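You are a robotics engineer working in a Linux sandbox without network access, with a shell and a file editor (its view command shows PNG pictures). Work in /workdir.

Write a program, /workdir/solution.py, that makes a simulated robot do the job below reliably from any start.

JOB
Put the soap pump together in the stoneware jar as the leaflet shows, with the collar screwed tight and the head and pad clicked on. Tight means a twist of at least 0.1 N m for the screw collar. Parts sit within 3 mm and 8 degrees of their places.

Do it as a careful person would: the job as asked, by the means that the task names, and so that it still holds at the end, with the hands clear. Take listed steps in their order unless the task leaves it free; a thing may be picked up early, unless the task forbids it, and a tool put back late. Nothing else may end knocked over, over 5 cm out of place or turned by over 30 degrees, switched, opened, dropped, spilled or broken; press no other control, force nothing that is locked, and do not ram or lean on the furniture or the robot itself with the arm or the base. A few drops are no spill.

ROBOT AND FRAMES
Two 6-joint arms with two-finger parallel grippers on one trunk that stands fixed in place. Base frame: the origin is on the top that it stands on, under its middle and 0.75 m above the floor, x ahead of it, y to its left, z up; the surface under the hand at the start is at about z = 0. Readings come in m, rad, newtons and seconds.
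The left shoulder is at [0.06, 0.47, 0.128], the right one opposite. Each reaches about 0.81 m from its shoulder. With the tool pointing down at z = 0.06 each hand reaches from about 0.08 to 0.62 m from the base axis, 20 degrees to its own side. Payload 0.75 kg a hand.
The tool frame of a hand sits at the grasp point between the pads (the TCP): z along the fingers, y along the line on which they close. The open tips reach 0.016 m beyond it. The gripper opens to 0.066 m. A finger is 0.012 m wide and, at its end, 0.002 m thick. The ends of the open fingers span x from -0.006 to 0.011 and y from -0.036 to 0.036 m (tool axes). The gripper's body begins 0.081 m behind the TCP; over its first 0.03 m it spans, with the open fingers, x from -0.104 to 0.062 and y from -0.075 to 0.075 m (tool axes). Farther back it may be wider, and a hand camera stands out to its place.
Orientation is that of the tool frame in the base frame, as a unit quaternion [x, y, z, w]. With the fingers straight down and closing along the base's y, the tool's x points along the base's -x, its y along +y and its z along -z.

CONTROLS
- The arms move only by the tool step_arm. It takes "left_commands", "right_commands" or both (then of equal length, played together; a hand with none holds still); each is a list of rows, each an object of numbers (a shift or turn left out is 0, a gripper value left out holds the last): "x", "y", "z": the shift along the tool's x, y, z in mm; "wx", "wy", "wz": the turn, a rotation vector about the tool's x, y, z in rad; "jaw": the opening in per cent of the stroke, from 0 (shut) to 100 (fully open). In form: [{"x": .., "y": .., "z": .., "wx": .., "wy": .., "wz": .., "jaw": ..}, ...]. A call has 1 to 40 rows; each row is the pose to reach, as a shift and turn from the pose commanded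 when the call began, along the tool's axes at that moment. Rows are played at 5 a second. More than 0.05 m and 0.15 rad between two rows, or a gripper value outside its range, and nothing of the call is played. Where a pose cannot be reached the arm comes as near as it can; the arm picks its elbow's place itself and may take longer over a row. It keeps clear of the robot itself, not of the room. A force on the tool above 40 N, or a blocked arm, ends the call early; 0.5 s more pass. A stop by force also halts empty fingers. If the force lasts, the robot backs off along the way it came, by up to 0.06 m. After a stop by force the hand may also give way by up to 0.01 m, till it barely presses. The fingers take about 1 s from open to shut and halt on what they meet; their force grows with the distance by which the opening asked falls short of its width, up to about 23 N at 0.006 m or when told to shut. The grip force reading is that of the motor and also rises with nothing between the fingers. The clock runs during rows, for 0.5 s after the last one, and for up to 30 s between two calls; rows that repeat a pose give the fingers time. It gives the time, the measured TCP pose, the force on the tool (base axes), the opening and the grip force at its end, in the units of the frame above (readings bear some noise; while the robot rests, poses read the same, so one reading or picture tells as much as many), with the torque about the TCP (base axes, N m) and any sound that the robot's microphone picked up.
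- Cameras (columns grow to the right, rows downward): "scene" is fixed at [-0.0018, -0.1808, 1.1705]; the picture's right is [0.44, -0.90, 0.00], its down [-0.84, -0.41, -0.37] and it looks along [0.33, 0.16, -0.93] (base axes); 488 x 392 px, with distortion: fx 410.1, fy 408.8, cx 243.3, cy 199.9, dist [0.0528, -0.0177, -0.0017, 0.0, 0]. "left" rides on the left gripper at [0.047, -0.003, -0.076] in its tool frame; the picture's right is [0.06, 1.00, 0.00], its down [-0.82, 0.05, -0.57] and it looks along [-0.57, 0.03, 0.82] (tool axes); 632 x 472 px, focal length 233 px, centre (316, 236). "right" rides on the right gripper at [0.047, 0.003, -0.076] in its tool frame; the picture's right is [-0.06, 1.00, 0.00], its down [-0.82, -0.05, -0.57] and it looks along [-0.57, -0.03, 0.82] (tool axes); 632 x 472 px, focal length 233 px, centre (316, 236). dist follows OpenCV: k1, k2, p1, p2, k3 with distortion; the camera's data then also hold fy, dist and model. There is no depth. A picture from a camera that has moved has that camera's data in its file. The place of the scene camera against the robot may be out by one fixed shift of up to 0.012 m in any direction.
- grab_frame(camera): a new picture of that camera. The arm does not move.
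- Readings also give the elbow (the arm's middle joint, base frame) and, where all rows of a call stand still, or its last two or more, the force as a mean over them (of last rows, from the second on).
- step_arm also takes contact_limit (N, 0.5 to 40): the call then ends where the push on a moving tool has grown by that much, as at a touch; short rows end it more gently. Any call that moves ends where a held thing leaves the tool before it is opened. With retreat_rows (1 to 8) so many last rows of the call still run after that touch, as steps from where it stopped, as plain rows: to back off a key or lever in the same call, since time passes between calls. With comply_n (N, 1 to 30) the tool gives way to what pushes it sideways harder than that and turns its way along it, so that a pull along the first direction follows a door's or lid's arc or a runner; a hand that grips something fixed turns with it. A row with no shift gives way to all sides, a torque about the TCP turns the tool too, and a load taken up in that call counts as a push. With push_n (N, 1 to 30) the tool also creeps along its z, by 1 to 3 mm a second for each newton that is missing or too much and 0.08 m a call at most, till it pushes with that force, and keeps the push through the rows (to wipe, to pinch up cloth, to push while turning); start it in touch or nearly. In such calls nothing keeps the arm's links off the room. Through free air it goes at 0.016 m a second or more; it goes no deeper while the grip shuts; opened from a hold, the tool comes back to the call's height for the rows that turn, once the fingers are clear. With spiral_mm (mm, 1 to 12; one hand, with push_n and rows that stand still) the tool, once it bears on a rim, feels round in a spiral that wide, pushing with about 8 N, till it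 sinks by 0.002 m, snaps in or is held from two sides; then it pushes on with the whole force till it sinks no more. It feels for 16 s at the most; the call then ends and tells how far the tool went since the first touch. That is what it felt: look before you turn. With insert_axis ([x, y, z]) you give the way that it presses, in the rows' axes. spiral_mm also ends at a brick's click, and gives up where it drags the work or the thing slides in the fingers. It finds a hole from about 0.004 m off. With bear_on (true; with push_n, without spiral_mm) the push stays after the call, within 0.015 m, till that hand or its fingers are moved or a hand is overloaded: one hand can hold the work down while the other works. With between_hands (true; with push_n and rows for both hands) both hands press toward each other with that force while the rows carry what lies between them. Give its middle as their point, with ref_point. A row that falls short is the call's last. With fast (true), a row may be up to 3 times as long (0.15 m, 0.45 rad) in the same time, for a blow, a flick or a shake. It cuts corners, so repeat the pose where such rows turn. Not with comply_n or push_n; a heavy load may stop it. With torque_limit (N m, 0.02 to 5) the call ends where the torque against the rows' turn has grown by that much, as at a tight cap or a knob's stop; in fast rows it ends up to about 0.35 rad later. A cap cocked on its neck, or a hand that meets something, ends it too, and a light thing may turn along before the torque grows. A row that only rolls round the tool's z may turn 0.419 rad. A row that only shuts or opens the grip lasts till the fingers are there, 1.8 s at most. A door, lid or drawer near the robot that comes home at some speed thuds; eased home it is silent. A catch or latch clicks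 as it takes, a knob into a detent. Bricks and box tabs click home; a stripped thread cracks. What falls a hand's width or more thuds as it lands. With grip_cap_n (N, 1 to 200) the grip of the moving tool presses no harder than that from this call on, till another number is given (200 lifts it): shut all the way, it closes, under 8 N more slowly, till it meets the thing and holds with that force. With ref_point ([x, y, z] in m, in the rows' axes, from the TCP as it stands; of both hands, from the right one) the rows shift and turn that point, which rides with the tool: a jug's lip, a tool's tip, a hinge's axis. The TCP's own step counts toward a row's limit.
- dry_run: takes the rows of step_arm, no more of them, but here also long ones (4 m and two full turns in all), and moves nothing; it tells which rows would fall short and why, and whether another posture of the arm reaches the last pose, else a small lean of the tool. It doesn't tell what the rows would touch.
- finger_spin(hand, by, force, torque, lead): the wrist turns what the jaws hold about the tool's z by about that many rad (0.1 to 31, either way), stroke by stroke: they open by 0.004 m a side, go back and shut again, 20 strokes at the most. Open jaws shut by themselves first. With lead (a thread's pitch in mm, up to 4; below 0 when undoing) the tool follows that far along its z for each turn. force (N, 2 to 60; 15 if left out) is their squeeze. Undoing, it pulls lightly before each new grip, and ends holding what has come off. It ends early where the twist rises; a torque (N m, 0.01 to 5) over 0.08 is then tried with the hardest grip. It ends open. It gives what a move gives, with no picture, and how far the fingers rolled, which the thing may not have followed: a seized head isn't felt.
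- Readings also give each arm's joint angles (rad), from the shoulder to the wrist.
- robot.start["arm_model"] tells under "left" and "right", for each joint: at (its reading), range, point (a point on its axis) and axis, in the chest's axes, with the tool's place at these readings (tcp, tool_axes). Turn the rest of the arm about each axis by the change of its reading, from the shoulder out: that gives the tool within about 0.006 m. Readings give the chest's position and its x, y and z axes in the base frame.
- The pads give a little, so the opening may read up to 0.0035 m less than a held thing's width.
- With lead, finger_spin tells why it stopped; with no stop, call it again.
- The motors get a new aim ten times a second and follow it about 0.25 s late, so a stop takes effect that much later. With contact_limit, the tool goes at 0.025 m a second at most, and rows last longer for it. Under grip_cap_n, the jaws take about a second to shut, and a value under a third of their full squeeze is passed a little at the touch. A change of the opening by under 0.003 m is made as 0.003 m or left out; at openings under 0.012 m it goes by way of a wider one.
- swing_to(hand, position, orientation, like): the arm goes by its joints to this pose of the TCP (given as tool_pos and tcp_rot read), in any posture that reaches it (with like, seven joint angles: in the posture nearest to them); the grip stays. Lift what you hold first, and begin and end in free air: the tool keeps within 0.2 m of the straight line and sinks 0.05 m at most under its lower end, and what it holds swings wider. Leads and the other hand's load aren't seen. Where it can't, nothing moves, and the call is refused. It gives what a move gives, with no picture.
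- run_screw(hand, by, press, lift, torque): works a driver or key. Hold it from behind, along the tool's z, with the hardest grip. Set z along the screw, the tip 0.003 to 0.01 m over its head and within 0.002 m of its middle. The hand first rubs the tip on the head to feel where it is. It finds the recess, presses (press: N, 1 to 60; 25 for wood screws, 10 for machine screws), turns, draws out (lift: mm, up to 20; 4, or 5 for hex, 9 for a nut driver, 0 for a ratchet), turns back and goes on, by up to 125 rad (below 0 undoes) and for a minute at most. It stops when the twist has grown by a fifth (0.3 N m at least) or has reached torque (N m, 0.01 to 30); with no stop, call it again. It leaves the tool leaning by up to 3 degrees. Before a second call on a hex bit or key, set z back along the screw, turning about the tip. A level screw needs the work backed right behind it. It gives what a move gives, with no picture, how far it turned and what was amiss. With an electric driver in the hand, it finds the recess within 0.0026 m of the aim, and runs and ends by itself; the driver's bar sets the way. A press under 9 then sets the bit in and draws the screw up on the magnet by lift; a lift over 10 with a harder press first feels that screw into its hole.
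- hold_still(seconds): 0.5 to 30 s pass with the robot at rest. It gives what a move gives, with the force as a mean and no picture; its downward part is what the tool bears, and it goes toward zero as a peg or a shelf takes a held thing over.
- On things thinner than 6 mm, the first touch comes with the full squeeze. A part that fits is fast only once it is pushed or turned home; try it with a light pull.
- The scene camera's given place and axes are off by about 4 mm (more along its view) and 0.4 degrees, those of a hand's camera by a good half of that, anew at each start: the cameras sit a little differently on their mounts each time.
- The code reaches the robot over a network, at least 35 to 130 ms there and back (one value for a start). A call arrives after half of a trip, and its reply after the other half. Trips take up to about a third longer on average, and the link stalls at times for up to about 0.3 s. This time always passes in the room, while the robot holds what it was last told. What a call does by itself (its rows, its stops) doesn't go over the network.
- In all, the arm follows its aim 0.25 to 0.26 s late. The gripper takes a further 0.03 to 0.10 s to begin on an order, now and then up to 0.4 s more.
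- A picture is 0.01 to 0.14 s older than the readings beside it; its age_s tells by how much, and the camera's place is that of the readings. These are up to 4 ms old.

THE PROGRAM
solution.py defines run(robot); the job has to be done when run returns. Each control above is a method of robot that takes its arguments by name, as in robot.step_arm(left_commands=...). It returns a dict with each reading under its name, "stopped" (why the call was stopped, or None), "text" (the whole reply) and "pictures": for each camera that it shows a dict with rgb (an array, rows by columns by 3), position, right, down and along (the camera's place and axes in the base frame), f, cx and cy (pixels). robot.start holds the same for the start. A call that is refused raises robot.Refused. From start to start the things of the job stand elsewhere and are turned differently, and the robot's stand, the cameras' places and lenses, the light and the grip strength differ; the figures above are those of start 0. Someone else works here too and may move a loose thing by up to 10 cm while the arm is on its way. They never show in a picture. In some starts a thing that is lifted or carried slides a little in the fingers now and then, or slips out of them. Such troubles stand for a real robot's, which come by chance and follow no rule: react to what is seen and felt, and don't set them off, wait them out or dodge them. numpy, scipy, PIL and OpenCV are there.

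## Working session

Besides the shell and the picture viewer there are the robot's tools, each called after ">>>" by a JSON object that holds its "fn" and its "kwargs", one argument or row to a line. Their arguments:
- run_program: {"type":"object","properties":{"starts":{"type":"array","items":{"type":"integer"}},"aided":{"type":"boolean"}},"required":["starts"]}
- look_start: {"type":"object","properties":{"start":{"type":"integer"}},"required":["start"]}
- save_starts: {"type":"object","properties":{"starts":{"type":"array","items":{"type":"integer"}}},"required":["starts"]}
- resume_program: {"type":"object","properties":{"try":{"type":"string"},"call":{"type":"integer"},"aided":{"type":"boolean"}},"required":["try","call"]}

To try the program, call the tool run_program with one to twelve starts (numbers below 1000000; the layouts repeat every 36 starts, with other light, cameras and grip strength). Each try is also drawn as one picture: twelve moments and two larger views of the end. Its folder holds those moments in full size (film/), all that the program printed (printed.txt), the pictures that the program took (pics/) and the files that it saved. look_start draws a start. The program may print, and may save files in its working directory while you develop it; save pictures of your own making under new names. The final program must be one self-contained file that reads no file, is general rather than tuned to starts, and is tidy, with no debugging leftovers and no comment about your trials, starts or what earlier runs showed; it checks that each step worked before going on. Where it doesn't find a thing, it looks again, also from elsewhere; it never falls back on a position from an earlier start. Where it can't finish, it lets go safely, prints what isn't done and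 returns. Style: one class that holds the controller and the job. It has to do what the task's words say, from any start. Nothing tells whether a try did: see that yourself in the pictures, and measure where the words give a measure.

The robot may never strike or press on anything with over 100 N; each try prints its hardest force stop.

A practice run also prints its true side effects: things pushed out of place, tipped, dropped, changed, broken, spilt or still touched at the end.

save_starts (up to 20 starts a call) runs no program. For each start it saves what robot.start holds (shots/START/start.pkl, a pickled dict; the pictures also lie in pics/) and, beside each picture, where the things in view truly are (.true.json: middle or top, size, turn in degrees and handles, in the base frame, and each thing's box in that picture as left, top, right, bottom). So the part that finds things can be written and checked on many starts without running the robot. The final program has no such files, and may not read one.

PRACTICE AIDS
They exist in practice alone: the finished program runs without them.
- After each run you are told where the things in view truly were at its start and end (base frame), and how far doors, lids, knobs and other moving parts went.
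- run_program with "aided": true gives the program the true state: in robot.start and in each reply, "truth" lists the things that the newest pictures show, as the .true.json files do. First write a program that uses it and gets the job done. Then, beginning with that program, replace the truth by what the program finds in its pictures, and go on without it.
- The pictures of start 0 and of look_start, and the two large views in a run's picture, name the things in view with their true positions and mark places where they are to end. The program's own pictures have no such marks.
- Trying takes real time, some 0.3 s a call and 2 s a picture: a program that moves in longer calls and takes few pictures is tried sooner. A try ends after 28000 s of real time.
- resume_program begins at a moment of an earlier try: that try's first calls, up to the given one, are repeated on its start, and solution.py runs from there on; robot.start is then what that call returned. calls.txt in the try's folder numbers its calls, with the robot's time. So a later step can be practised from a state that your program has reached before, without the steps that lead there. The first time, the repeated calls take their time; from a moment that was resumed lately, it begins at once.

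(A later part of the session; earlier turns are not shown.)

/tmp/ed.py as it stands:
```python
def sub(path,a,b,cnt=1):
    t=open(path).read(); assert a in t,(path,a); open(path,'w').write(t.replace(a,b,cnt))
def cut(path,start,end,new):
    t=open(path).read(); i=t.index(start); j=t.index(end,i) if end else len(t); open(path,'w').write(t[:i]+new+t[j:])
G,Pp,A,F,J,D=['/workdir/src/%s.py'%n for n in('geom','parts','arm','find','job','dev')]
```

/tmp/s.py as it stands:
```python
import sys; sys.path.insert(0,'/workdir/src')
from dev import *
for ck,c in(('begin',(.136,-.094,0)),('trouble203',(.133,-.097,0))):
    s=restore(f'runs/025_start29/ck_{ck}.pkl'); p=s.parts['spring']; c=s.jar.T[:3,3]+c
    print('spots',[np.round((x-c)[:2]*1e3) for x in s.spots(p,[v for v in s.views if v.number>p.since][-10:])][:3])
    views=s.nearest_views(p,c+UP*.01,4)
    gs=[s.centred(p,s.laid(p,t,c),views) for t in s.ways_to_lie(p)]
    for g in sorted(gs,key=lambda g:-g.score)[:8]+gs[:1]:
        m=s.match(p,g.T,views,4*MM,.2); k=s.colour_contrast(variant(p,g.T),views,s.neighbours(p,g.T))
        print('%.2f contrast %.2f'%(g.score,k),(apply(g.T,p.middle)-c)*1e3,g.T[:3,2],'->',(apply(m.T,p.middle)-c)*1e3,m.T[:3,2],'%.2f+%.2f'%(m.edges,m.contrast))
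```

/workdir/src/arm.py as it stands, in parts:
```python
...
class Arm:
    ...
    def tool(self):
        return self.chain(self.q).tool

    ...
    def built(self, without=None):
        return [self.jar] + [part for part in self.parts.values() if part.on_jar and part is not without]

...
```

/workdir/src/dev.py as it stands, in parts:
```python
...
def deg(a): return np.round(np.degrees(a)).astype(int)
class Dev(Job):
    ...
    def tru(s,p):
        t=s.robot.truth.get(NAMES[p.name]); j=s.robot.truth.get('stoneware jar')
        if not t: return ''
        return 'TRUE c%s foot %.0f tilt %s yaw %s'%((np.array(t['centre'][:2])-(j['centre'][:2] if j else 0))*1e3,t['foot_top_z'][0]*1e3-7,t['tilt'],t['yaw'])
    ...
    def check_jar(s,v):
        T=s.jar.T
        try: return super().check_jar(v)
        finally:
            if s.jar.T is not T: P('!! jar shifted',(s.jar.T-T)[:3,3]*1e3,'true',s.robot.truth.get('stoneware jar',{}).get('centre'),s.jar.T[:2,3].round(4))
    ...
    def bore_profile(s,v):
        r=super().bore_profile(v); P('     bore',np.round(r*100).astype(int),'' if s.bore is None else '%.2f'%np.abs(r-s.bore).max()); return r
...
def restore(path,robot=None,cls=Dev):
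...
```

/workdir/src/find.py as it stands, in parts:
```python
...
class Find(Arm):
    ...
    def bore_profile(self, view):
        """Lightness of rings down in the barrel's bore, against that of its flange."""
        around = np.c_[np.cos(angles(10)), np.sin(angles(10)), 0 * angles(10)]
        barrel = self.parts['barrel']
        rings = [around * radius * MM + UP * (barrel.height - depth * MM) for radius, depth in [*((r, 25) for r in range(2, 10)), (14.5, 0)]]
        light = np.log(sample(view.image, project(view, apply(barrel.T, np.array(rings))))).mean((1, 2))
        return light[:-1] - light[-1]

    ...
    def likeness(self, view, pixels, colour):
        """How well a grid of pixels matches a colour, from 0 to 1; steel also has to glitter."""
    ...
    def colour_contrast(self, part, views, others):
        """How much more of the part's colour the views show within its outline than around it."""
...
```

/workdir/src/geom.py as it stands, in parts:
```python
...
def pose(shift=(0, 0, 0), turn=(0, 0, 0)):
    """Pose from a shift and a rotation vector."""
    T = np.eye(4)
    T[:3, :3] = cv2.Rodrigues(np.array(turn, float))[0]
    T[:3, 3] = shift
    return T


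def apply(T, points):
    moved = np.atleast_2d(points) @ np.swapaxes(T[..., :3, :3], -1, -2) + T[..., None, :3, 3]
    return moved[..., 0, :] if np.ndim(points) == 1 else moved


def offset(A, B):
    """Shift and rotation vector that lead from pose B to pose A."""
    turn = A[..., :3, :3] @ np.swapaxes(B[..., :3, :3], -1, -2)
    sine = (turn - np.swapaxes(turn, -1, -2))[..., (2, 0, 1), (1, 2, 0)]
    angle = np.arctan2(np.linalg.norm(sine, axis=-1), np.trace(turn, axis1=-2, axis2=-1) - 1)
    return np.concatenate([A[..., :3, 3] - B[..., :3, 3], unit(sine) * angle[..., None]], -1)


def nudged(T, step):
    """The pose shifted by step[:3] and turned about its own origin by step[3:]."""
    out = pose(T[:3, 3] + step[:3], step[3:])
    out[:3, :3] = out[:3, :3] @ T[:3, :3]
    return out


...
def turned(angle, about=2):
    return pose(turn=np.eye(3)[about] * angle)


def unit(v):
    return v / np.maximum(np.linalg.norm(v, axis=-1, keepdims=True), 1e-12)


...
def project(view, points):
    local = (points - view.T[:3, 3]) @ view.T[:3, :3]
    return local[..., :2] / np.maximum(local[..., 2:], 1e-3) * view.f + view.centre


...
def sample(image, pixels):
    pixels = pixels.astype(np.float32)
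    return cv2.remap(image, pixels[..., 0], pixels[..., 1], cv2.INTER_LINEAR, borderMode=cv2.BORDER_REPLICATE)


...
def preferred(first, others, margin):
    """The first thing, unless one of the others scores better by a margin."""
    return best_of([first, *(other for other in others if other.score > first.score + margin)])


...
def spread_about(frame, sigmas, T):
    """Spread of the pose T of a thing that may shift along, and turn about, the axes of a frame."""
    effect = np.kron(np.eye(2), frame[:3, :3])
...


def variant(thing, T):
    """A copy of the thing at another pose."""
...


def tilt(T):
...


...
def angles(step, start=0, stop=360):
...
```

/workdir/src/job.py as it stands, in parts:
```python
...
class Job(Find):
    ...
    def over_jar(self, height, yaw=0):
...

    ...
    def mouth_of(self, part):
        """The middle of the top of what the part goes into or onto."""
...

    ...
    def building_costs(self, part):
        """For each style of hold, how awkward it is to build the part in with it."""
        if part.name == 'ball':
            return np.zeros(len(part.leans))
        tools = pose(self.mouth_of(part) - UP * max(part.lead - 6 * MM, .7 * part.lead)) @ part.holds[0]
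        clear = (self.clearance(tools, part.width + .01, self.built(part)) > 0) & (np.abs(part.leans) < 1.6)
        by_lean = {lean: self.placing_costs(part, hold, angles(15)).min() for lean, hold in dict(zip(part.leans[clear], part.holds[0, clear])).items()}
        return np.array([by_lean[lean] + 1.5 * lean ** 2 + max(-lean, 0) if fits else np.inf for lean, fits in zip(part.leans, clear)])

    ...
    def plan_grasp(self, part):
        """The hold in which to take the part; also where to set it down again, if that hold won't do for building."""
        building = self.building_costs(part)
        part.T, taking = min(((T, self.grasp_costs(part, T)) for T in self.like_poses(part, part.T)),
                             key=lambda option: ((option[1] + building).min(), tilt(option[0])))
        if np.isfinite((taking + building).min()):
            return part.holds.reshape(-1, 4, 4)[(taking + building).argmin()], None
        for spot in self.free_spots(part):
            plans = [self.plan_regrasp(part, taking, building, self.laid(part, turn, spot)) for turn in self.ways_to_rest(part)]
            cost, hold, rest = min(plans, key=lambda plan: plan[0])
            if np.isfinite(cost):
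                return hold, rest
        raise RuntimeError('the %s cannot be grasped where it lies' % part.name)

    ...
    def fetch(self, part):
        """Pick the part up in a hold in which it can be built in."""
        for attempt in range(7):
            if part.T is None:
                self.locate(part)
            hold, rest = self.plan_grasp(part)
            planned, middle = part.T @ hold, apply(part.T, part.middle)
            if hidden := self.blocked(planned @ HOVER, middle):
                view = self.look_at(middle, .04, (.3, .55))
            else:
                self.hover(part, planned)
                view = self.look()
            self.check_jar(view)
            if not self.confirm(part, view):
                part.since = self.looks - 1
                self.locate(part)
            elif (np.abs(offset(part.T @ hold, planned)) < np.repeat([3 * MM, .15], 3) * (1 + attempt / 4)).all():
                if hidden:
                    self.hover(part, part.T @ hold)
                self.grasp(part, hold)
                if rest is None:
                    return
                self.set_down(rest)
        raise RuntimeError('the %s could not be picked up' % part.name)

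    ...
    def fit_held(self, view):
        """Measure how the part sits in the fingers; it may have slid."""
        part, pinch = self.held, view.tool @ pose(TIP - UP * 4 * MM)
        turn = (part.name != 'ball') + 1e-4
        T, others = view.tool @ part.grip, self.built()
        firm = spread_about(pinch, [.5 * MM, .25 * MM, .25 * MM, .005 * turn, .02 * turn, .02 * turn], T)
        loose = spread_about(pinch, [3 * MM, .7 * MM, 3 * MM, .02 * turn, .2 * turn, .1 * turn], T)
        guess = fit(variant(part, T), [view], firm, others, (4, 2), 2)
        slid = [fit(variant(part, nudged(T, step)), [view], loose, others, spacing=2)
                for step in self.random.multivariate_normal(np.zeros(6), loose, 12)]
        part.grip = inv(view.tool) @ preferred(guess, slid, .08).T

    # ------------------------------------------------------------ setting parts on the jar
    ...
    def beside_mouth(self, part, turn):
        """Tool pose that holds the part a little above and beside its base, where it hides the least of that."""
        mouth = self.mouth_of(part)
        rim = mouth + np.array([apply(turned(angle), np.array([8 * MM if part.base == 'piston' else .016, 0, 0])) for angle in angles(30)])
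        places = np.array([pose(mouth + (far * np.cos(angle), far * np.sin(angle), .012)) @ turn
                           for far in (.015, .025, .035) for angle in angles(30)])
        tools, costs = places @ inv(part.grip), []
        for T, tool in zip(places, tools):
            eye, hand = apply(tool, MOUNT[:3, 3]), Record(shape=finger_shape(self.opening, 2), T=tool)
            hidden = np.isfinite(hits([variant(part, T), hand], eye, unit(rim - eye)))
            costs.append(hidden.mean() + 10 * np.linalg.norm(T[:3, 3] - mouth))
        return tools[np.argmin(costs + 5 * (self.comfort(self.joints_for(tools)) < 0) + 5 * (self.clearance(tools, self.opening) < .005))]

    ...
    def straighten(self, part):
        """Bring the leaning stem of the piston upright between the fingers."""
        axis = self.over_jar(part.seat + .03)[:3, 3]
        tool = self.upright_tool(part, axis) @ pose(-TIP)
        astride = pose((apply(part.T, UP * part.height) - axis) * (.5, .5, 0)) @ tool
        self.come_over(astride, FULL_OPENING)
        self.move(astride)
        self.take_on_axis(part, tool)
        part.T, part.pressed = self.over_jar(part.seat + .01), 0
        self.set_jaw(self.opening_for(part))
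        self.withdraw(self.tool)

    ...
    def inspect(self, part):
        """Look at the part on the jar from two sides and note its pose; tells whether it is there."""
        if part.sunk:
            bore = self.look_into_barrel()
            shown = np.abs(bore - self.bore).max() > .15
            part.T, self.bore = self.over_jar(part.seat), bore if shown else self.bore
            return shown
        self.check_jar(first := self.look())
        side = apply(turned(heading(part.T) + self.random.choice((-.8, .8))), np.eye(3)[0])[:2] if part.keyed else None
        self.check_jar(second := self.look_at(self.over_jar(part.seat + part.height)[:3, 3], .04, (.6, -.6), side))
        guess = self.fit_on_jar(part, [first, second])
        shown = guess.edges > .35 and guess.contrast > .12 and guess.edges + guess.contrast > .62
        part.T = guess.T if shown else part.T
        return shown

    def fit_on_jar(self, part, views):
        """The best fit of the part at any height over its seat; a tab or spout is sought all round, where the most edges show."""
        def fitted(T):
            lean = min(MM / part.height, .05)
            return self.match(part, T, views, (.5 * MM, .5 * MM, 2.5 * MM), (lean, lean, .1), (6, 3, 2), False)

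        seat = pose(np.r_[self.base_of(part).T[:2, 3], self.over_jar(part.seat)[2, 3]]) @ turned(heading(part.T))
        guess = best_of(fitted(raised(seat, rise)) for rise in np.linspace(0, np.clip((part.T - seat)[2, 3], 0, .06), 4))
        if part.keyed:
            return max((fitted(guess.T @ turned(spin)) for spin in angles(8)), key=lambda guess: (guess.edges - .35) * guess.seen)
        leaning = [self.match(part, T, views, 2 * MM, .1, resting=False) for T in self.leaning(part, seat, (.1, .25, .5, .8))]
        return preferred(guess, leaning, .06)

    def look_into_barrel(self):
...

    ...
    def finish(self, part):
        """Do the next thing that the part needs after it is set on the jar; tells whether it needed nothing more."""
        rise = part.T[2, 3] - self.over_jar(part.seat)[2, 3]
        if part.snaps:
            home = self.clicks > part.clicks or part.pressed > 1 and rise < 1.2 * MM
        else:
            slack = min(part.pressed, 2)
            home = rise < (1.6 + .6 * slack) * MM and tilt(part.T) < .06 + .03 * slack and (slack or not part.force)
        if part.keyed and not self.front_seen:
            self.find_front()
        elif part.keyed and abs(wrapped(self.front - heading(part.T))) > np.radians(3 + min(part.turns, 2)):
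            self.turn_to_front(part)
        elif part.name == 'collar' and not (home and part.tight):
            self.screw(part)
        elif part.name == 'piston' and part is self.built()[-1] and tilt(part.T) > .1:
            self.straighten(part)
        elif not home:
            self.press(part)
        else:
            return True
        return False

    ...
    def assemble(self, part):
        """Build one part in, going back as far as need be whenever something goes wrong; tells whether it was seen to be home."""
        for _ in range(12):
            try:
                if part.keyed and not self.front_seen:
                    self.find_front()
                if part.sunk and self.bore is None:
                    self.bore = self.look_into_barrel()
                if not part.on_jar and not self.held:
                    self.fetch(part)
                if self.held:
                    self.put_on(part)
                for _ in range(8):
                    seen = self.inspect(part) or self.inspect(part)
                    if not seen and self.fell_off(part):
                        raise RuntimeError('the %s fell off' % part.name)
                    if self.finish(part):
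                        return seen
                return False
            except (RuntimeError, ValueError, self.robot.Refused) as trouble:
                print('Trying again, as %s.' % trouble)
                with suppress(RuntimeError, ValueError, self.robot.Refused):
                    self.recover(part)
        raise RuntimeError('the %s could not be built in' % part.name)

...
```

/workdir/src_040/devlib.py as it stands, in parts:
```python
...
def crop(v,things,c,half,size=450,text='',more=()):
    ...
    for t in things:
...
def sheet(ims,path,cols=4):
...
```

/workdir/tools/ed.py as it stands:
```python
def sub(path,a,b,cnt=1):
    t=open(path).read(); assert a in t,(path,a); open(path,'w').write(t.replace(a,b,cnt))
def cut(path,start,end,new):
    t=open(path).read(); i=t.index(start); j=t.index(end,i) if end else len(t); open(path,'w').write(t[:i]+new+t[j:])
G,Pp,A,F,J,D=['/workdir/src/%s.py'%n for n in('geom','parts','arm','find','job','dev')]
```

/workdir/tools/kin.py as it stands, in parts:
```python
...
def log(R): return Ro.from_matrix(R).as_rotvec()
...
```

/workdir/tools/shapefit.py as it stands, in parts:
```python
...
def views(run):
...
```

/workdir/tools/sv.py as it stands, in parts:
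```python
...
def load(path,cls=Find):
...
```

View /workdir/view/a.png

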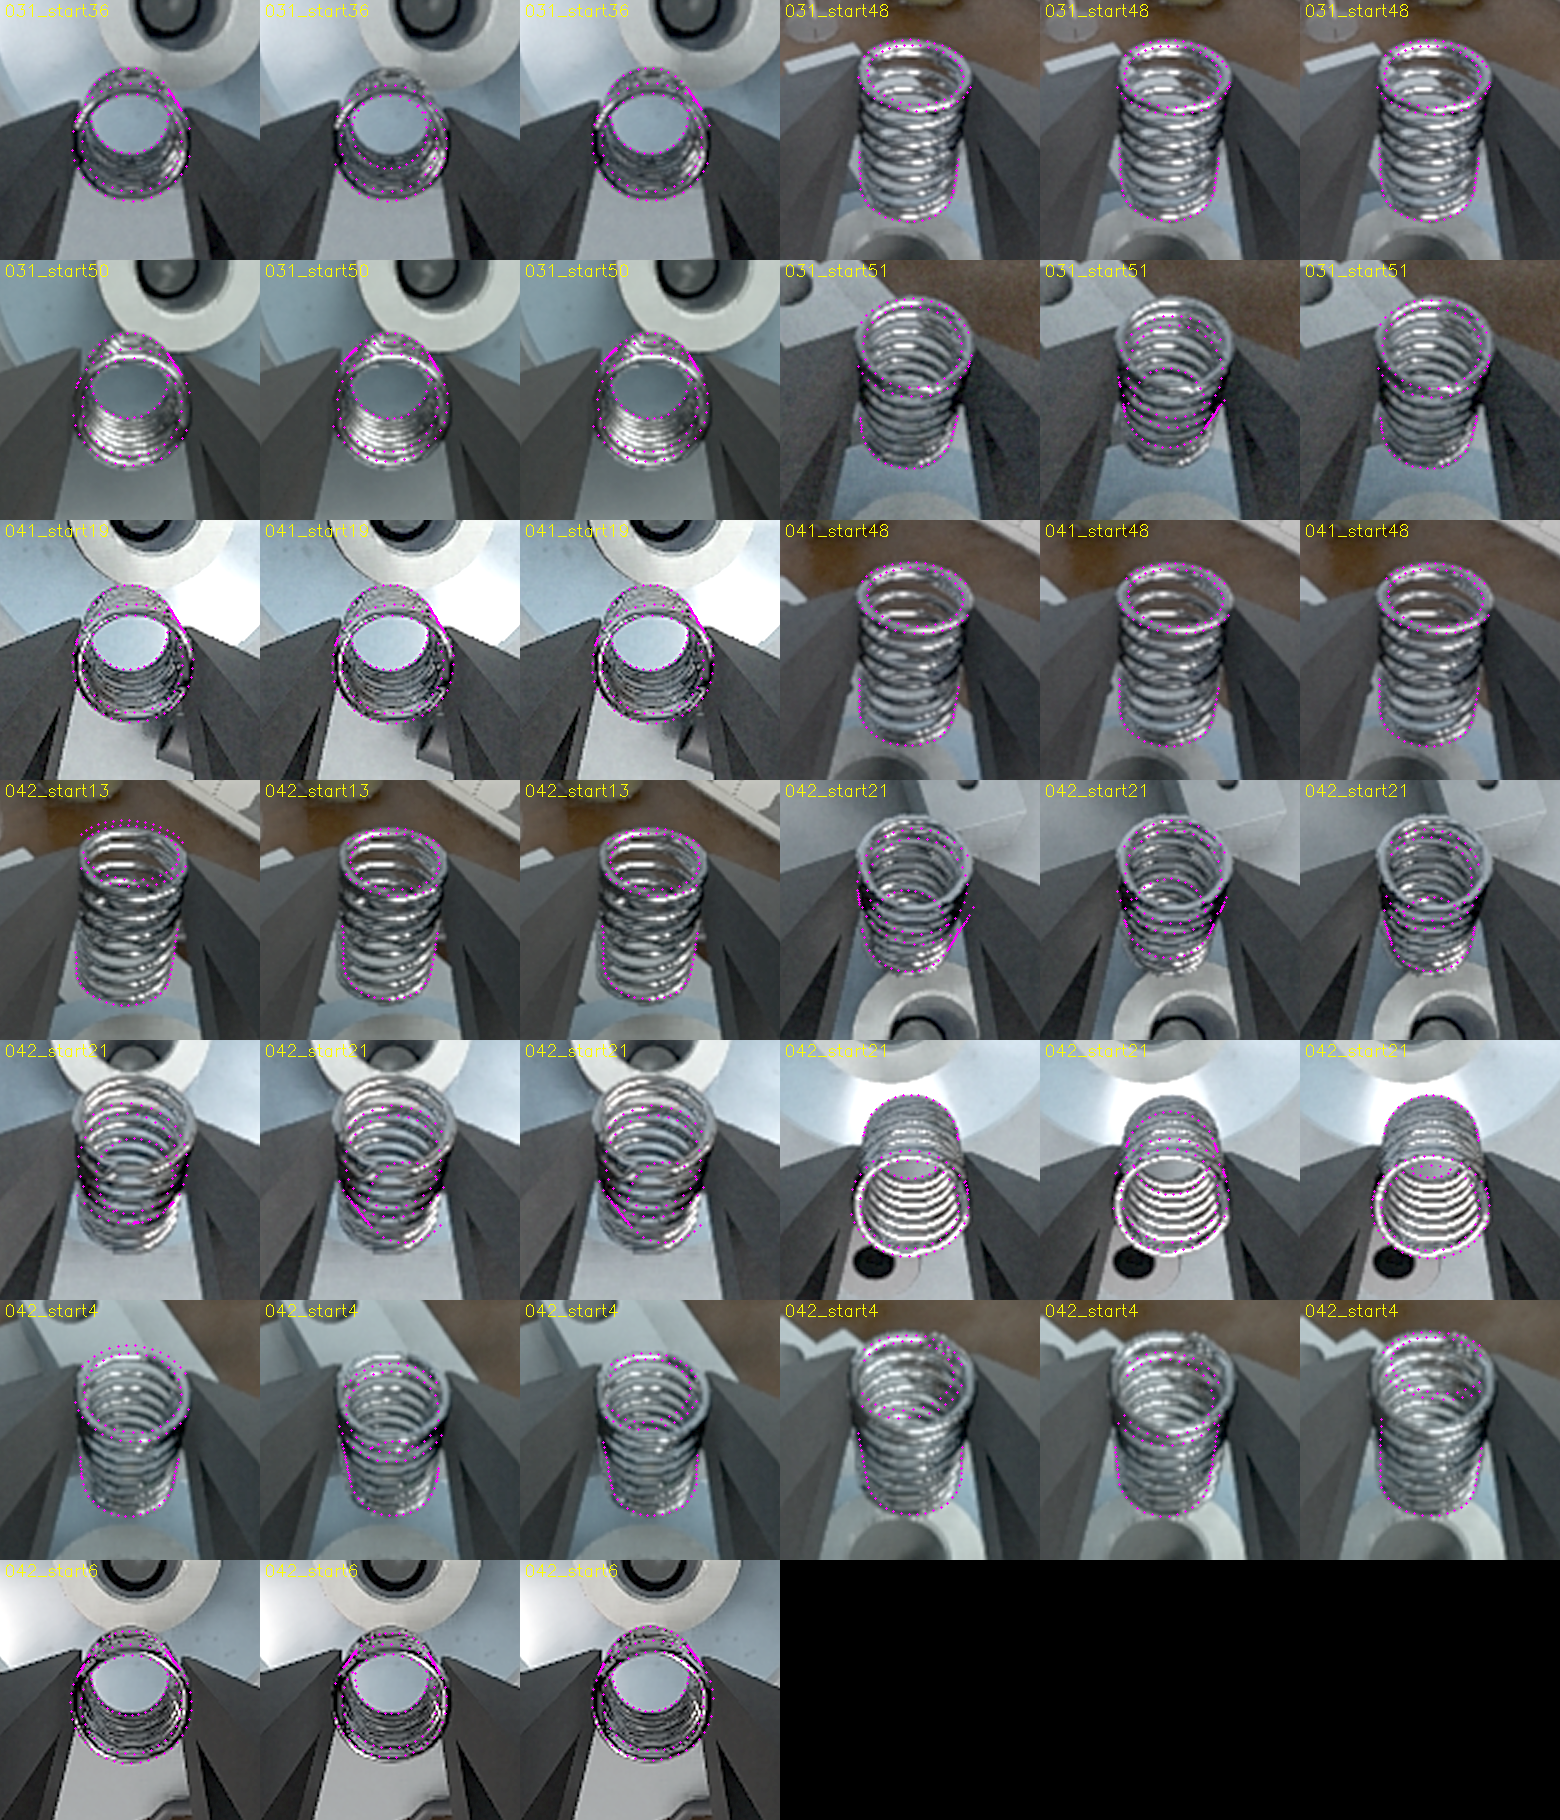

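```bash
cd /workdir; for d in runs/02[5-9]* runs/031* runs/04[12]*; do [ -f $d/log.txt ] && awk -v d=$(basename $d) '/^>>/{p=$2} /slipped|thud|fell off: True/{print d,p,substr($0,1,150)} /in hand/{s=$0; gsub(/[][]/," ",s); split(s,a," "); m=sqrt(a[3]^2+a[4]^2+a[5]^2); if(m>2.5&&p!="spring")print d,p,$0}' $d/log.txt; done | sed 's/  */ /g' | cut -c1-170 | head -70
```

```text
025_start29 collar in hand [ 2.6 -0. -0.3] [0 3 0] 0.60
026_start12 piston [397 step_arm] ['heard: thud, thud']
026_start5 ball in hand [-0.9 1.6 1.9] [0 0 0] 0.67
026_start5 head in hand [-1. 1.7 3.7] [ 1 -7 1] 0.66
027_start58 ball in hand [-1.3 0.2 2.5] [0 0 0] 0.79
029_start58 head in hand [-1.1 0.3 2.5] [ 0 2 -2] 0.58
031_start36 ball in hand [1. 0.3 2.8] [0 0 0] 0.66
031_start50 tube in hand [-2.5 -1. 0. ] [ 1 -1 0] 0.70
031_start51 tube in hand [-0.7 -2.4 1.6] [ 2 1 -4] 0.75
031_start51 guide in hand [-3.5 0. -1.6] [ -2 -16 13] 0.62
042_start4 ball in hand [-1.9 -0. 2.3] [0 0 0] 0.73
042_start4 piston !! not seen; fell off: True
042_start4 piston [294 step_arm] ['heard: thud']
042_start4 piston !! not seen; fell off: True
042_start4 piston [403 step_arm] ['heard: thud']
042_start4 piston !! not seen; fell off: True
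042_start4 piston in hand [ 1.2 -0.3 2.9] [ 1 -1 0] 0.64
042_start4 piston !! not seen; fell off: True
042_start4 piston in hand [ 9.7 -0.2 11.6] [-1 16 1] 0.65
042_start4 piston !! not seen; fell off: True
042_start4 piston in hand [-9.5 -0.8 -1.4] [ 1 -17 1] 0.62
042_start4 piston !! not seen; fell off: True
042_start4 piston in hand [1.5 0.1 7.3] [ 1 14 0] 0.45
042_start4 barrel in hand [-3. 0.7 12.6] [-1 8 -1] 0.44
042_start6 collar in hand [ 0.8 0.2 -3.6] [ 2 -1 -7] 0.73
```

```bash
cd /workdir; export OMP_NUM_THREADS=1 OPENBLAS_NUM_THREADS=1; cat > tools/flange.py <<'E'
import sys,glob; sys.path.insert(0,'/workdir/src')
from dev import *
ims=[]
for d in sorted(glob.glob('/workdir/runs/031*')+glob.glob('/workdir/runs/04[12]*')):
  for name in('tube','ball','spring'):
    if not os.path.exists(d+'/ck_%s.pkl'%name): continue
    s=restore(d+'/ck_%s.pkl'%name); v=s.views[-1]; b=s.parts['barrel']
    around=np.c_[np.cos(angles(10)),np.sin(angles(10)),0*angles(10)]
    px=project(v,apply(b.T,np.array([around*r*MM+UP*b.height for r in(13.5,14.5,15.5)])))
    l=np.log(sample(v.image,px)).mean((0,2)); l-=np.median(l); g=s.likeness(v,px,'steel').mean(0)
    print(d[14:],name,'dark %.2f glit %.2f n %d'%(l.min(),g.max(),(l<-.15).sum()))
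    if name=='spring': ims.append(crop(v,[],s.mouth_of(s.parts['spring']),.028,300,d[14:]))
sheet(ims,'/workdir/view/a.png',5)
E
python tools/flange.py | paste - - -
```

```text
031_start36 tube dark -0.09 glit 0.02 n 0	031_start36 ball dark -0.00 glit 0.01 n 0	031_start36 spring dark -0.19 glit 0.05 n 6
031_start48 tube dark -0.02 glit 0.01 n 0	031_start48 ball dark -0.02 glit 0.01 n 0	031_start48 spring dark -0.03 glit 0.02 n 0
031_start50 tube dark -0.03 glit 0.02 n 0	031_start50 ball dark -0.17 glit 0.03 n 3	031_start50 spring dark -0.00 glit 0.01 n 0
031_start51 tube dark -0.17 glit 0.04 n 4	031_start51 ball dark -0.01 glit 0.02 n 0	031_start51 spring dark -0.03 glit 0.03 n 0
041_start19 tube dark -0.08 glit 0.02 n 0	041_start19 ball dark -0.02 glit 0.01 n 0	041_start19 spring dark -0.05 glit 0.03 n 0
041_start21 tube dark -0.06 glit 0.01 n 0	041_start21 ball dark -0.01 glit 0.01 n 0	041_start4 tube dark -0.02 glit 0.01 n 0
041_start4 ball dark -0.18 glit 0.03 n 5	041_start48 tube dark -0.02 glit 0.01 n 0	041_start48 ball dark -0.02 glit 0.01 n 0
041_start48 spring dark -0.05 glit 0.02 n 0	042_start13 tube dark -0.02 glit 0.01 n 0	042_start13 ball dark -0.03 glit 0.00 n 0
042_start13 spring dark -0.05 glit 0.04 n 0	042_start21 tube dark -0.07 glit 0.03 n 0	042_start21 ball dark -0.01 glit 0.01 n 0
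042_start21 spring dark -0.03 glit 0.01 n 0	042_start4 tube dark -0.04 glit 0.01 n 0	042_start4 ball dark -0.09 glit 0.03 n 0
042_start4 spring dark -0.56 glit 0.71 n 10	042_start6 tube dark -0.16 glit 0.03 n 2	042_start6 ball dark -0.01 glit 0.01 n 0
042_start6 spring dark -0.10 glit 0.02 n 0		
```

View /workdir/view/a.png

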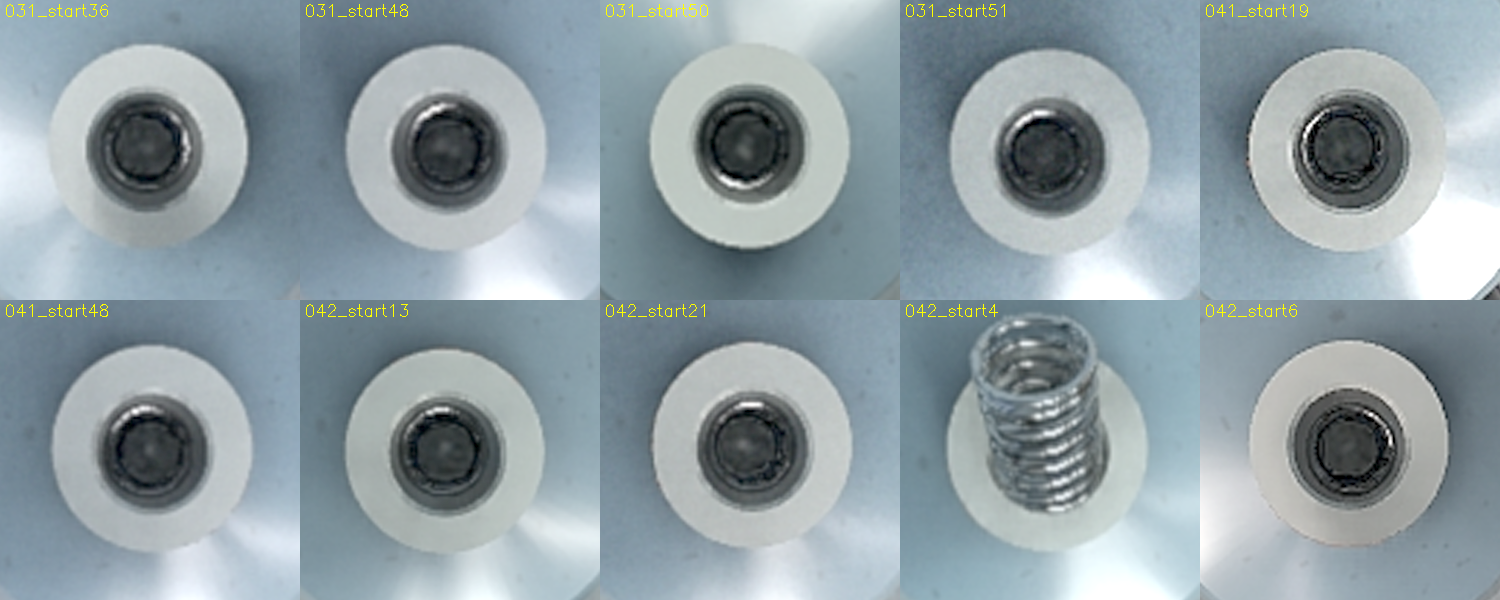

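```bash
cd /workdir; export OMP_NUM_THREADS=1 OPENBLAS_NUM_THREADS=1; rm -rf src_042; cp -r src src_042; rm -f EXP; cat > tools/held.py <<'E'
import sys,glob; sys.path.insert(0,'/workdir/src')
from dev import *
ims=[]
for d in sorted(glob.glob('/workdir/runs/031*')+glob.glob('/workdir/runs/04[12]*')):
  for row in STEPS:
    name=row[0]
    if not os.path.exists(d+'/ck_%s.pkl'%name): continue
    s=restore(d+'/ck_%s.pkl'%name); p=s.parts[name]; p.on_jar=False
    vs=[v for v in s.views if v.load and len(v.load[0].shape)==len(p.shape) and all(np.array_equal(getattr(a,'profile',0),getattr(b,'profile',0)) and a.kind==b.kind for a,b in zip(v.load[0].shape,p.shape))]
    if not vs: continue
    v=vs[-1]; T=v.load[0].T; pinch=v.tool@pose(TIP-UP*4*MM); others=s.built(); turn=(name!='ball')+1e-4
    firm=spread_about(pinch,[.5*MM,.25*MM,.25*MM,.005*turn,.02*turn,.02*turn],T); loose=spread_about(pinch,[3*MM,.7*MM,3*MM,.02*turn,.2*turn,.1*turn],T)
    g=fit(variant(p,T),[v],firm,others,(4,2),2)
    sl=[fit(variant(p,nudged(T,st)),[v],loose,others,spacing=2) for st in s.random.multivariate_normal(np.zeros(6),loose,12)]
    for f in [g]+sl: f.contrast=s.colour_contrast(f,[v],others); f.edges=f.score
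    def dd(f):
        o=offset(inv(v.tool)@f.T,inv(v.tool)@T); return '%s %s e%.2f c%.2f'%((o[:3]*1e3).round(1),deg(o[3:]),f.edges,f.contrast)
    a=preferred(g,sl,.08)
    for f in [g]+sl: f.score+=f.contrast
    b=preferred(g,sl,.1)
    if a is not g or b is not g:
        print(d[14:],name,'firm',dd(g),'| old',dd(a) if a is not g else '-','| new',dd(b) if b is not g else '-')
        ims+=[crop(v,[f],apply(T,p.middle),max(.022,p.height*.5),260,d[18:]+name) for f in (g,a,b)]
sheet(ims[:42],'/workdir/view/a.png',6)
E
python tools/held.py | sed 's/  */ /g'
```

```text
031_start36 ball firm [ 1.2 -0.5 0.2] [0 0 0] e0.29 c0.39 | old [1.3 0.3 2.2] [0 0 0] e0.67 c0.40 | new [1.3 0.3 2.2] [0 0 0] e0.67 c0.40
031_start48 seal firm [-1.2 0.5 -0.1] [ 0 -2 -1] e0.39 c0.47 | old [-2.2 0.1 0.7] [ 1 0 -3] e0.66 c0.53 | new [-2.2 0.1 0.7] [ 1 0 -3] e0.66 c0.53
031_start48 ball firm [0.2 0. 0.1] [0 0 0] e0.55 c0.39 | old [-0.6 0. 1.8] [0 0 0] e0.64 c0.38 | new -
031_start51 tube firm [-0.5 -2. 0.1] [2 0 0] e0.67 c0.43 | old [-0.7 -2.4 1.6] [2 1 2] e0.76 c0.43 | new -
041_start48 ball firm [0.2 0.2 0.1] [0 0 0] e0.60 c0.21 | old [-1. 0.4 2.4] [0 0 0] e0.70 c0.19 | new -
042_start13 spring firm [-1.2 -0.7 -1.4] [ 0 -4 1] e0.50 c0.51 | old [-4. 0.1 6.3] [ 3 11 -1] e0.68 c0.51 | new [-4. 0.1 6.3] [ 3 11 -1] e0.68 c0.51
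042_start4 ball firm [-0.7 -0. 0. ] [0 0 0] e0.63 c0.21 | old [-1.7 -0. 2. ] [0 0 0] e0.73 c0.20 | new -
042_start4 spring firm [ 0.2 0.1 -0.2] [0 0 0] e0.55 c0.45 | old [-2.3 -2. 2.9] [-1 2 6] e0.65 c0.39 | new -
042_start4 piston firm [-0.2 -2. 0.2] [0 0 2] e0.27 c0.22 | old [ 9.9 -0.2 11.2] [-1 16 1] e0.65 c0.29 | new [ 9.9 -0.2 11.2] [-1 16 1] e0.65 c0.29
042_start6 spring firm [-0.4 -0.1 0.1] [ 0 -2 1] e0.72 c0.45 | old [-2.4 0.3 4.4] [ 0 -2 -1] e0.81 c0.41 | new -
042_start6 collar firm [ 0.5 0.1 -1.7] [ 0 -1 0] e0.53 c0.66 | old [ 0.6 -0.2 -3.6] [ 1 -2 0] e0.73 c0.69 | new [ 0.6 -0.2 -3.6] [ 1 -2 0] e0.73 c0.69
```

View /workdir/view/a.png

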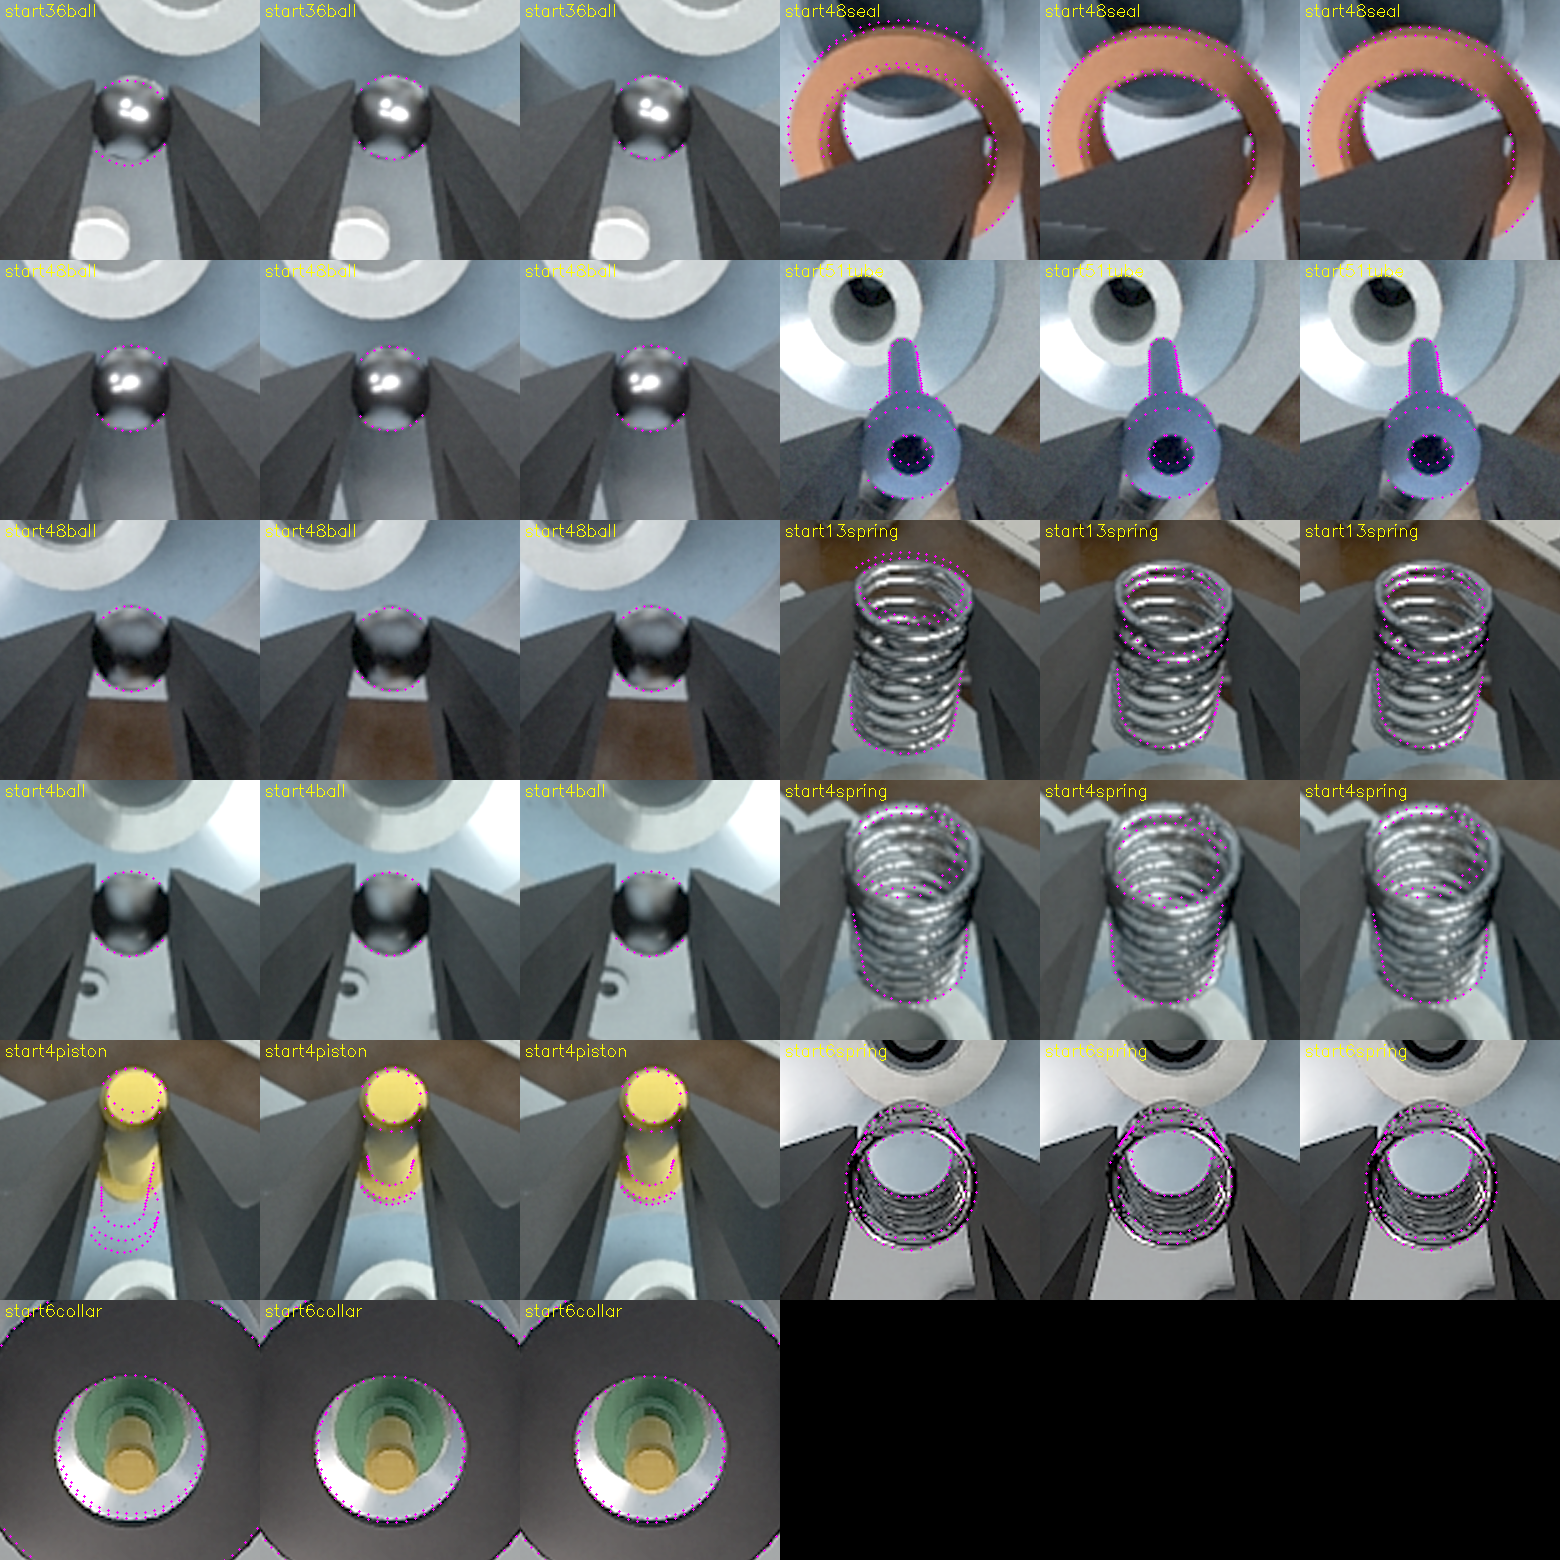

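```bash
cd /workdir; export OMP_NUM_THREADS=1 OPENBLAS_NUM_THREADS=1; cat > /tmp/e.py <<'E'
import sys; sys.path.insert(0,'tools')
from ed import *
sub(J,"""        guess = fit(variant(part, T), [view], firm, others, (4, 2), 2)
        slid = [fit(variant(part, nudged(T, step)), [view], loose, others, spacing=2)
                for step in self.random.multivariate_normal(np.zeros(6), loose, 12)]
        part.grip = inv(view.tool) @ preferred(guess, slid, .08).T
""","""        fits = [fit(variant(part, T), [view], firm, others, (4, 2), 2)]
        fits += [fit(variant(part, nudged(T, step)), [view], loose, others, spacing=2)
                 for step in self.random.multivariate_normal(np.zeros(6), loose, 12)]
        for guess in fits:
            guess.score += self.colour_contrast(guess, [view], others)
        part.grip = inv(view.tool) @ preferred(fits[0], fits[1:], .1).T
""")
sub(J,'''        """For each style of hold, how awkward it is to build the part in with it."""
        if part.name == 'ball':
            return np.zeros(len(part.leans))
''','''        """For each style of hold, how awkward it is to build the part in with it.

        The spring and the piston fit closely and pivot easily in the fingers, so they are held from above if possible."""
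        if part.name == 'ball':
            return np.zeros(len(part.leans))
        most_lean = .3 if part.name in ('spring', 'piston') and part.tries < 4 else 1.6
''')
sub(J,"(np.abs(part.leans) < 1.6)","(np.abs(part.leans) < most_lean)")
sub(J,'''        """Bring the leaning stem of the piston upright between the fingers."""
        axis = self.over_jar(part.seat + .03)[:3, 3]
''','''        """Bring a part that leans out of the barrel's mouth upright between the fingers."""
        axis = self.mouth_of(part) + UP * (5 if part.sunk else 13) * MM
''')
sub(J,"elif part.name == 'piston' and part is self.built()[-1] and tilt(part.T) > .1:","elif part.base == 'barrel' and part is self.built()[-1] and tilt(part.T) > .1:")
sub(J,"""            bore = self.look_into_barrel()
            shown = np.abs(bore - self.bore).max() > .15
            part.T, self.bore = self.over_jar(part.seat), bore if shown else self.bore
            return shown
""","""            return self.inspect_sunk(part)
""")
sub(J,'''    def fit_on_jar(self, part, views):''','''    def inspect_sunk(self, part):
        """Look down the barrel: a part has sunk if the bore looks different now, but is cocked if it covers the flange."""
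        view, mouth = self.look_into_barrel(), self.mouth_of(part)
        cover = self.likeness(view, project(view, mouth + circle_points(14.5 * MM)[None]), part.colour)[0]
        if np.sort(cover)[-3] > .3:
            part.T = pose(mouth - UP * 6 * MM, np.cross(UP, unit(cover @ circle_points(1))) * .6)
            return True
        bore = self.bore_profile(view)
        shown = np.abs(bore - self.bore).max() > .15
        part.T, self.bore = self.over_jar(part.seat), bore if shown else self.bore
        return shown

    def fit_on_jar(self, part, views):''')
sub(J,"""        self.check_jar(view)
        return self.bore_profile(view)
""","""        self.check_jar(view)
        return view
""")
sub(J,"self.bore = self.look_into_barrel()","self.bore = self.bore_profile(self.look_into_barrel())")
sub(J,"""        rim = mouth + np.array([apply(turned(angle), np.array([8 * MM if part.base == 'piston' else .016, 0, 0])) for angle in angles(30)])
""","""        rim = mouth + circle_points(8 * MM if part.base == 'piston' else .016, 30)
""")
sub(F,"""        around = np.c_[np.cos(angles(10)), np.sin(angles(10)), 0 * angles(10)]
""","")
sub(F,"rings = [around * radius * MM + UP","rings = [circle_points(radius * MM) + UP")
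open(G,'a').write('''

def circle_points(radius, step=10):
    return radius * np.c_[np.cos(angles(step)), np.sin(angles(step)), 0 * angles(step)]
''')
E
python /tmp/e.py; cat > /tmp/t.py <<'E'
import sys,glob; sys.path.insert(0,'/workdir/src')
from dev import *
for d in sorted(glob.glob('/workdir/runs/031*')+glob.glob('/workdir/runs/04[12]*')):
  o=[]
  for name in('tube','ball','spring'):
    if not os.path.exists(d+'/ck_%s.pkl'%name): continue
    s=restore(d+'/ck_%s.pkl'%name); v=s.views[-1]; p=s.parts[name]
    c=s.likeness(v,project(v,s.mouth_of(p)+circle_points(14.5*MM)[None]),p.colour)[0]
    o.append('%s %.2f'%(name,np.sort(c)[-3]))
    if np.sort(c)[-3]>.3: o.append(str(unit(c@circle_points(1)))+s.tru(p))
  print(d[14:],*o)
E
python /tmp/t.py; (python tools/mock.py 0 18 > /tmp/m1.txt &) ; python tools/mock.py 18 36 > /tmp/m2.txt; sleep 20; cat /tmp/m1.txt /tmp/m2.txt | cut -c1-200
```

```text
031_start36 tube 0.00 ball 0.01 spring 0.01
031_start48 tube 0.00 ball 0.01 spring 0.01
031_start50 tube 0.00 ball 0.01 spring 0.00
031_start51 tube 0.00 ball 0.02 spring 0.02
041_start19 tube 0.00 ball 0.01 spring 0.03
041_start21 tube 0.00 ball 0.01
041_start4 tube 0.00 ball 0.01
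041_start48 tube 0.00 ball 0.00 spring 0.01
042_start13 tube 0.00 ball 0.00 spring 0.01
042_start21 tube 0.00 ball 0.00 spring 0.01
042_start4 tube 0.00 ball 0.01 spring 0.64 [0.3 1.  0. ]TRUE c[2. 6.] foot 115 tilt 140 yaw 27.0
042_start6 tube 0.00 ball 0.00 spring 0.01
0 rows 2912 calls 273 14s  ba30 sp15 gu15 co15 sl15 he120 stage:head he75
1 rows 3047 calls 273 12s  ba30 he75
2 rows 3067 calls 273 12s  ba30 sp15 he75
3 rows 3073 calls 273 11s  ba15 sp15 gu30 sl15 he90
4 rows 3196 calls 282 13s  ba15 sp45 stage:spring co45 he75
5 rows 2941 calls 273 11s  ba15 sl15 he60
6 rows 3243 calls 282 11s  ba30 sp15 sl15 he75
FAIL spring at [515. 204.   9.] tilt 90 z-axis [1. 0. 0.]
7 rows 793 calls 90 23s  !!spring:the spring cannot be grasped where it lies<assemble,fetch,plan_grasp !!spring:the spring cannot be grasped where it lies<assemble,fetch,plan_grasp
8 rows 2990 calls 273 10s  sp15 sl15 he90
9 rows 2802 calls 264 10s  ba15 sl15 he75
10 rows 2858 calls 264 10s  ba30 co45 sl15 he90
11 rows 3099 calls 273 10s  ba15 sp15 co30 sl15 he75
FAIL spring at [200.  45.  10.] tilt 90 z-axis [ 1. -0.  0.]
12 rows 809 calls 90 22s  ba15 !!spring:the spring cannot be grasped where it lies<assemble,fetch,plan_grasp !!spring:the spring cannot be grasped where it lies<assemble,fetch,plan_grasp
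FAIL spring at [519. 153.   9.] tilt 90 z-axis [1.  0.2 0. ]
13 rows 839 calls 90 22s  ba15 !!spring:the spring cannot be grasped where it lies<assemble,fetch,plan_grasp !!spring:the spring cannot be grasped where it lies<assemble,fetch,plan_grasp
14 rows 3188 calls 282 10s  ba15 sp15 co15 sl60 he90
15 rows 3265 calls 282 13s  ba30 sp45 stage:spring co15 he90
16 rows 2994 calls 273 10s  sp15 sl15 he60
18 rows 2912 calls 273 9s  sp15 sl15 he75
19 rows 3118 calls 273 11s  ba15 sp15 sl15 he60
20 rows 3146 calls 282 11s  ba15 sp15 gu15 co30 sl30 he75
FAIL spring at [160. -26.   9.] tilt 90 z-axis [0.9 0.4 0. ]
21 rows 849 calls 91 19s ['ball'] ba30 !!spring:the spring cannot be grasped where it lies<assemble,fetch,plan_grasp !!spring:the spring cannot be grasped where it lies<assemble,fetch,plan_grasp HID:s
22 rows 2919 calls 264 10s ['ball'] ba30 co45 sl15 he90
23 rows 3042 calls 282 13s  ba15 sp45 stage:spring co15 sl15 he90
24 rows 3166 calls 273 11s  ba30 gu30 sl15 he75
25 rows 2765 calls 264 10s  ba15 gu15 he60
26 rows 2846 calls 264 10s  ba15 sp15 co15 sl15 he45
27 rows 2902 calls 264 10s  ba30 co15 he90
28 rows 2957 calls 273 10s  ba15 sp15 gu30 sl15 he45
FAIL spring at [466.  76.   9.] tilt 90 z-axis [ 1.  -0.1  0. ]
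29 rows 843 calls 90 22s  ba15 !!spring:the spring cannot be grasped where it lies<assemble,fetch,plan_grasp !!spring:the spring cannot be grasped where it lies<assemble,fetch,plan_grasp
30 rows 2958 calls 273 10s  sp15 gu15 co30 he75
31 rows 2840 calls 264 10s  gu15 co45 he75
32 rows 3001 calls 273 10s  ba15 sp15 co15 sl15 he60
33 rows 3103 calls 273 10s  ba30 sp15 sl15 he75
34 rows 2879 calls 273 10s  sp15 gu15 sl45 he90
35 rows 2830 calls 264 10s  ba30 sl15 he90
```

```bash
cd /workdir; export OMP_NUM_THREADS=1 OPENBLAS_NUM_THREADS=1; cat > /tmp/e.py <<'E'
import sys; sys.path.insert(0,'tools')
from ed import *
sub(J,"key=lambda option: ((option[1] + building).min(), tilt(option[0])))","key=lambda option: ((option[1] + building).min(), (option[1] + part.leans ** 2).min()))")
E
python /tmp/e.py; (for i in 4 7 12 13; do python tools/mock.py $i $((i+1)); done > /tmp/m1.txt &) ; for i in 15 21 23 29; do python tools/mock.py $i $((i+1)); done > /tmp/m2.txt; sleep 15; cat /tmp/m1.txt /tmp/m2.txt | cut -c1-200
```

```text
4 rows 3187 calls 283 13s  ba15 HID:spring sp45 stage:spring co45 he75
FAIL spring at [515. 204.   9.] tilt 90 z-axis [1. 0. 0.]
7 rows 793 calls 90 23s  !!spring:the spring cannot be grasped where it lies<assemble,fetch,plan_grasp !!spring:the spring cannot be grasped where it lies<assemble,fetch,plan_grasp
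FAIL spring at [200.  45.  10.] tilt 90 z-axis [ 1. -0.  0.]
12 rows 809 calls 90 29s  ba15 !!spring:the spring cannot be grasped where it lies<assemble,fetch,plan_grasp !!spring:the spring cannot be grasped where it lies<assemble,fetch,plan_grasp
FAIL spring at [519. 153.   9.] tilt 90 z-axis [1.  0.2 0. ]
13 rows 839 calls 90 30s  ba15 !!spring:the spring cannot be grasped where it lies<assemble,fetch,plan_grasp !!spring:the spring cannot be grasped where it lies<assemble,fetch,plan_grasp
15 rows 3243 calls 286 26s  ba30 !!spring:the spring cannot be grasped where it lies<assemble,fetch,plan_grasp !!spring:the spring cannot be grasped where it lies<assemble,fetch,plan_grasp sp60 stage:
FAIL spring at [160. -26.   9.] tilt 90 z-axis [0.9 0.4 0. ]
21 rows 849 calls 91 21s ['ball'] ba30 !!spring:the spring cannot be grasped where it lies<assemble,fetch,plan_grasp !!spring:the spring cannot be grasped where it lies<assemble,fetch,plan_grasp HID:s
FAIL spring at [196.  31.   9.] tilt 90 z-axis [ 1.   0.1 -0. ]
23 rows 796 calls 90 27s  ba15 !!spring:the spring cannot be grasped where it lies<assemble,fetch,plan_grasp !!spring:the spring cannot be grasped where it lies<assemble,fetch,plan_grasp
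FAIL spring at [466.  76.   9.] tilt 90 z-axis [-1.   0.1 -0. ]
29 rows 843 calls 90 29s  ba15 !!spring:the spring cannot be grasped where it lies<assemble,fetch,plan_grasp !!spring:the spring cannot be grasped where it lies<assemble,fetch,plan_grasp
```

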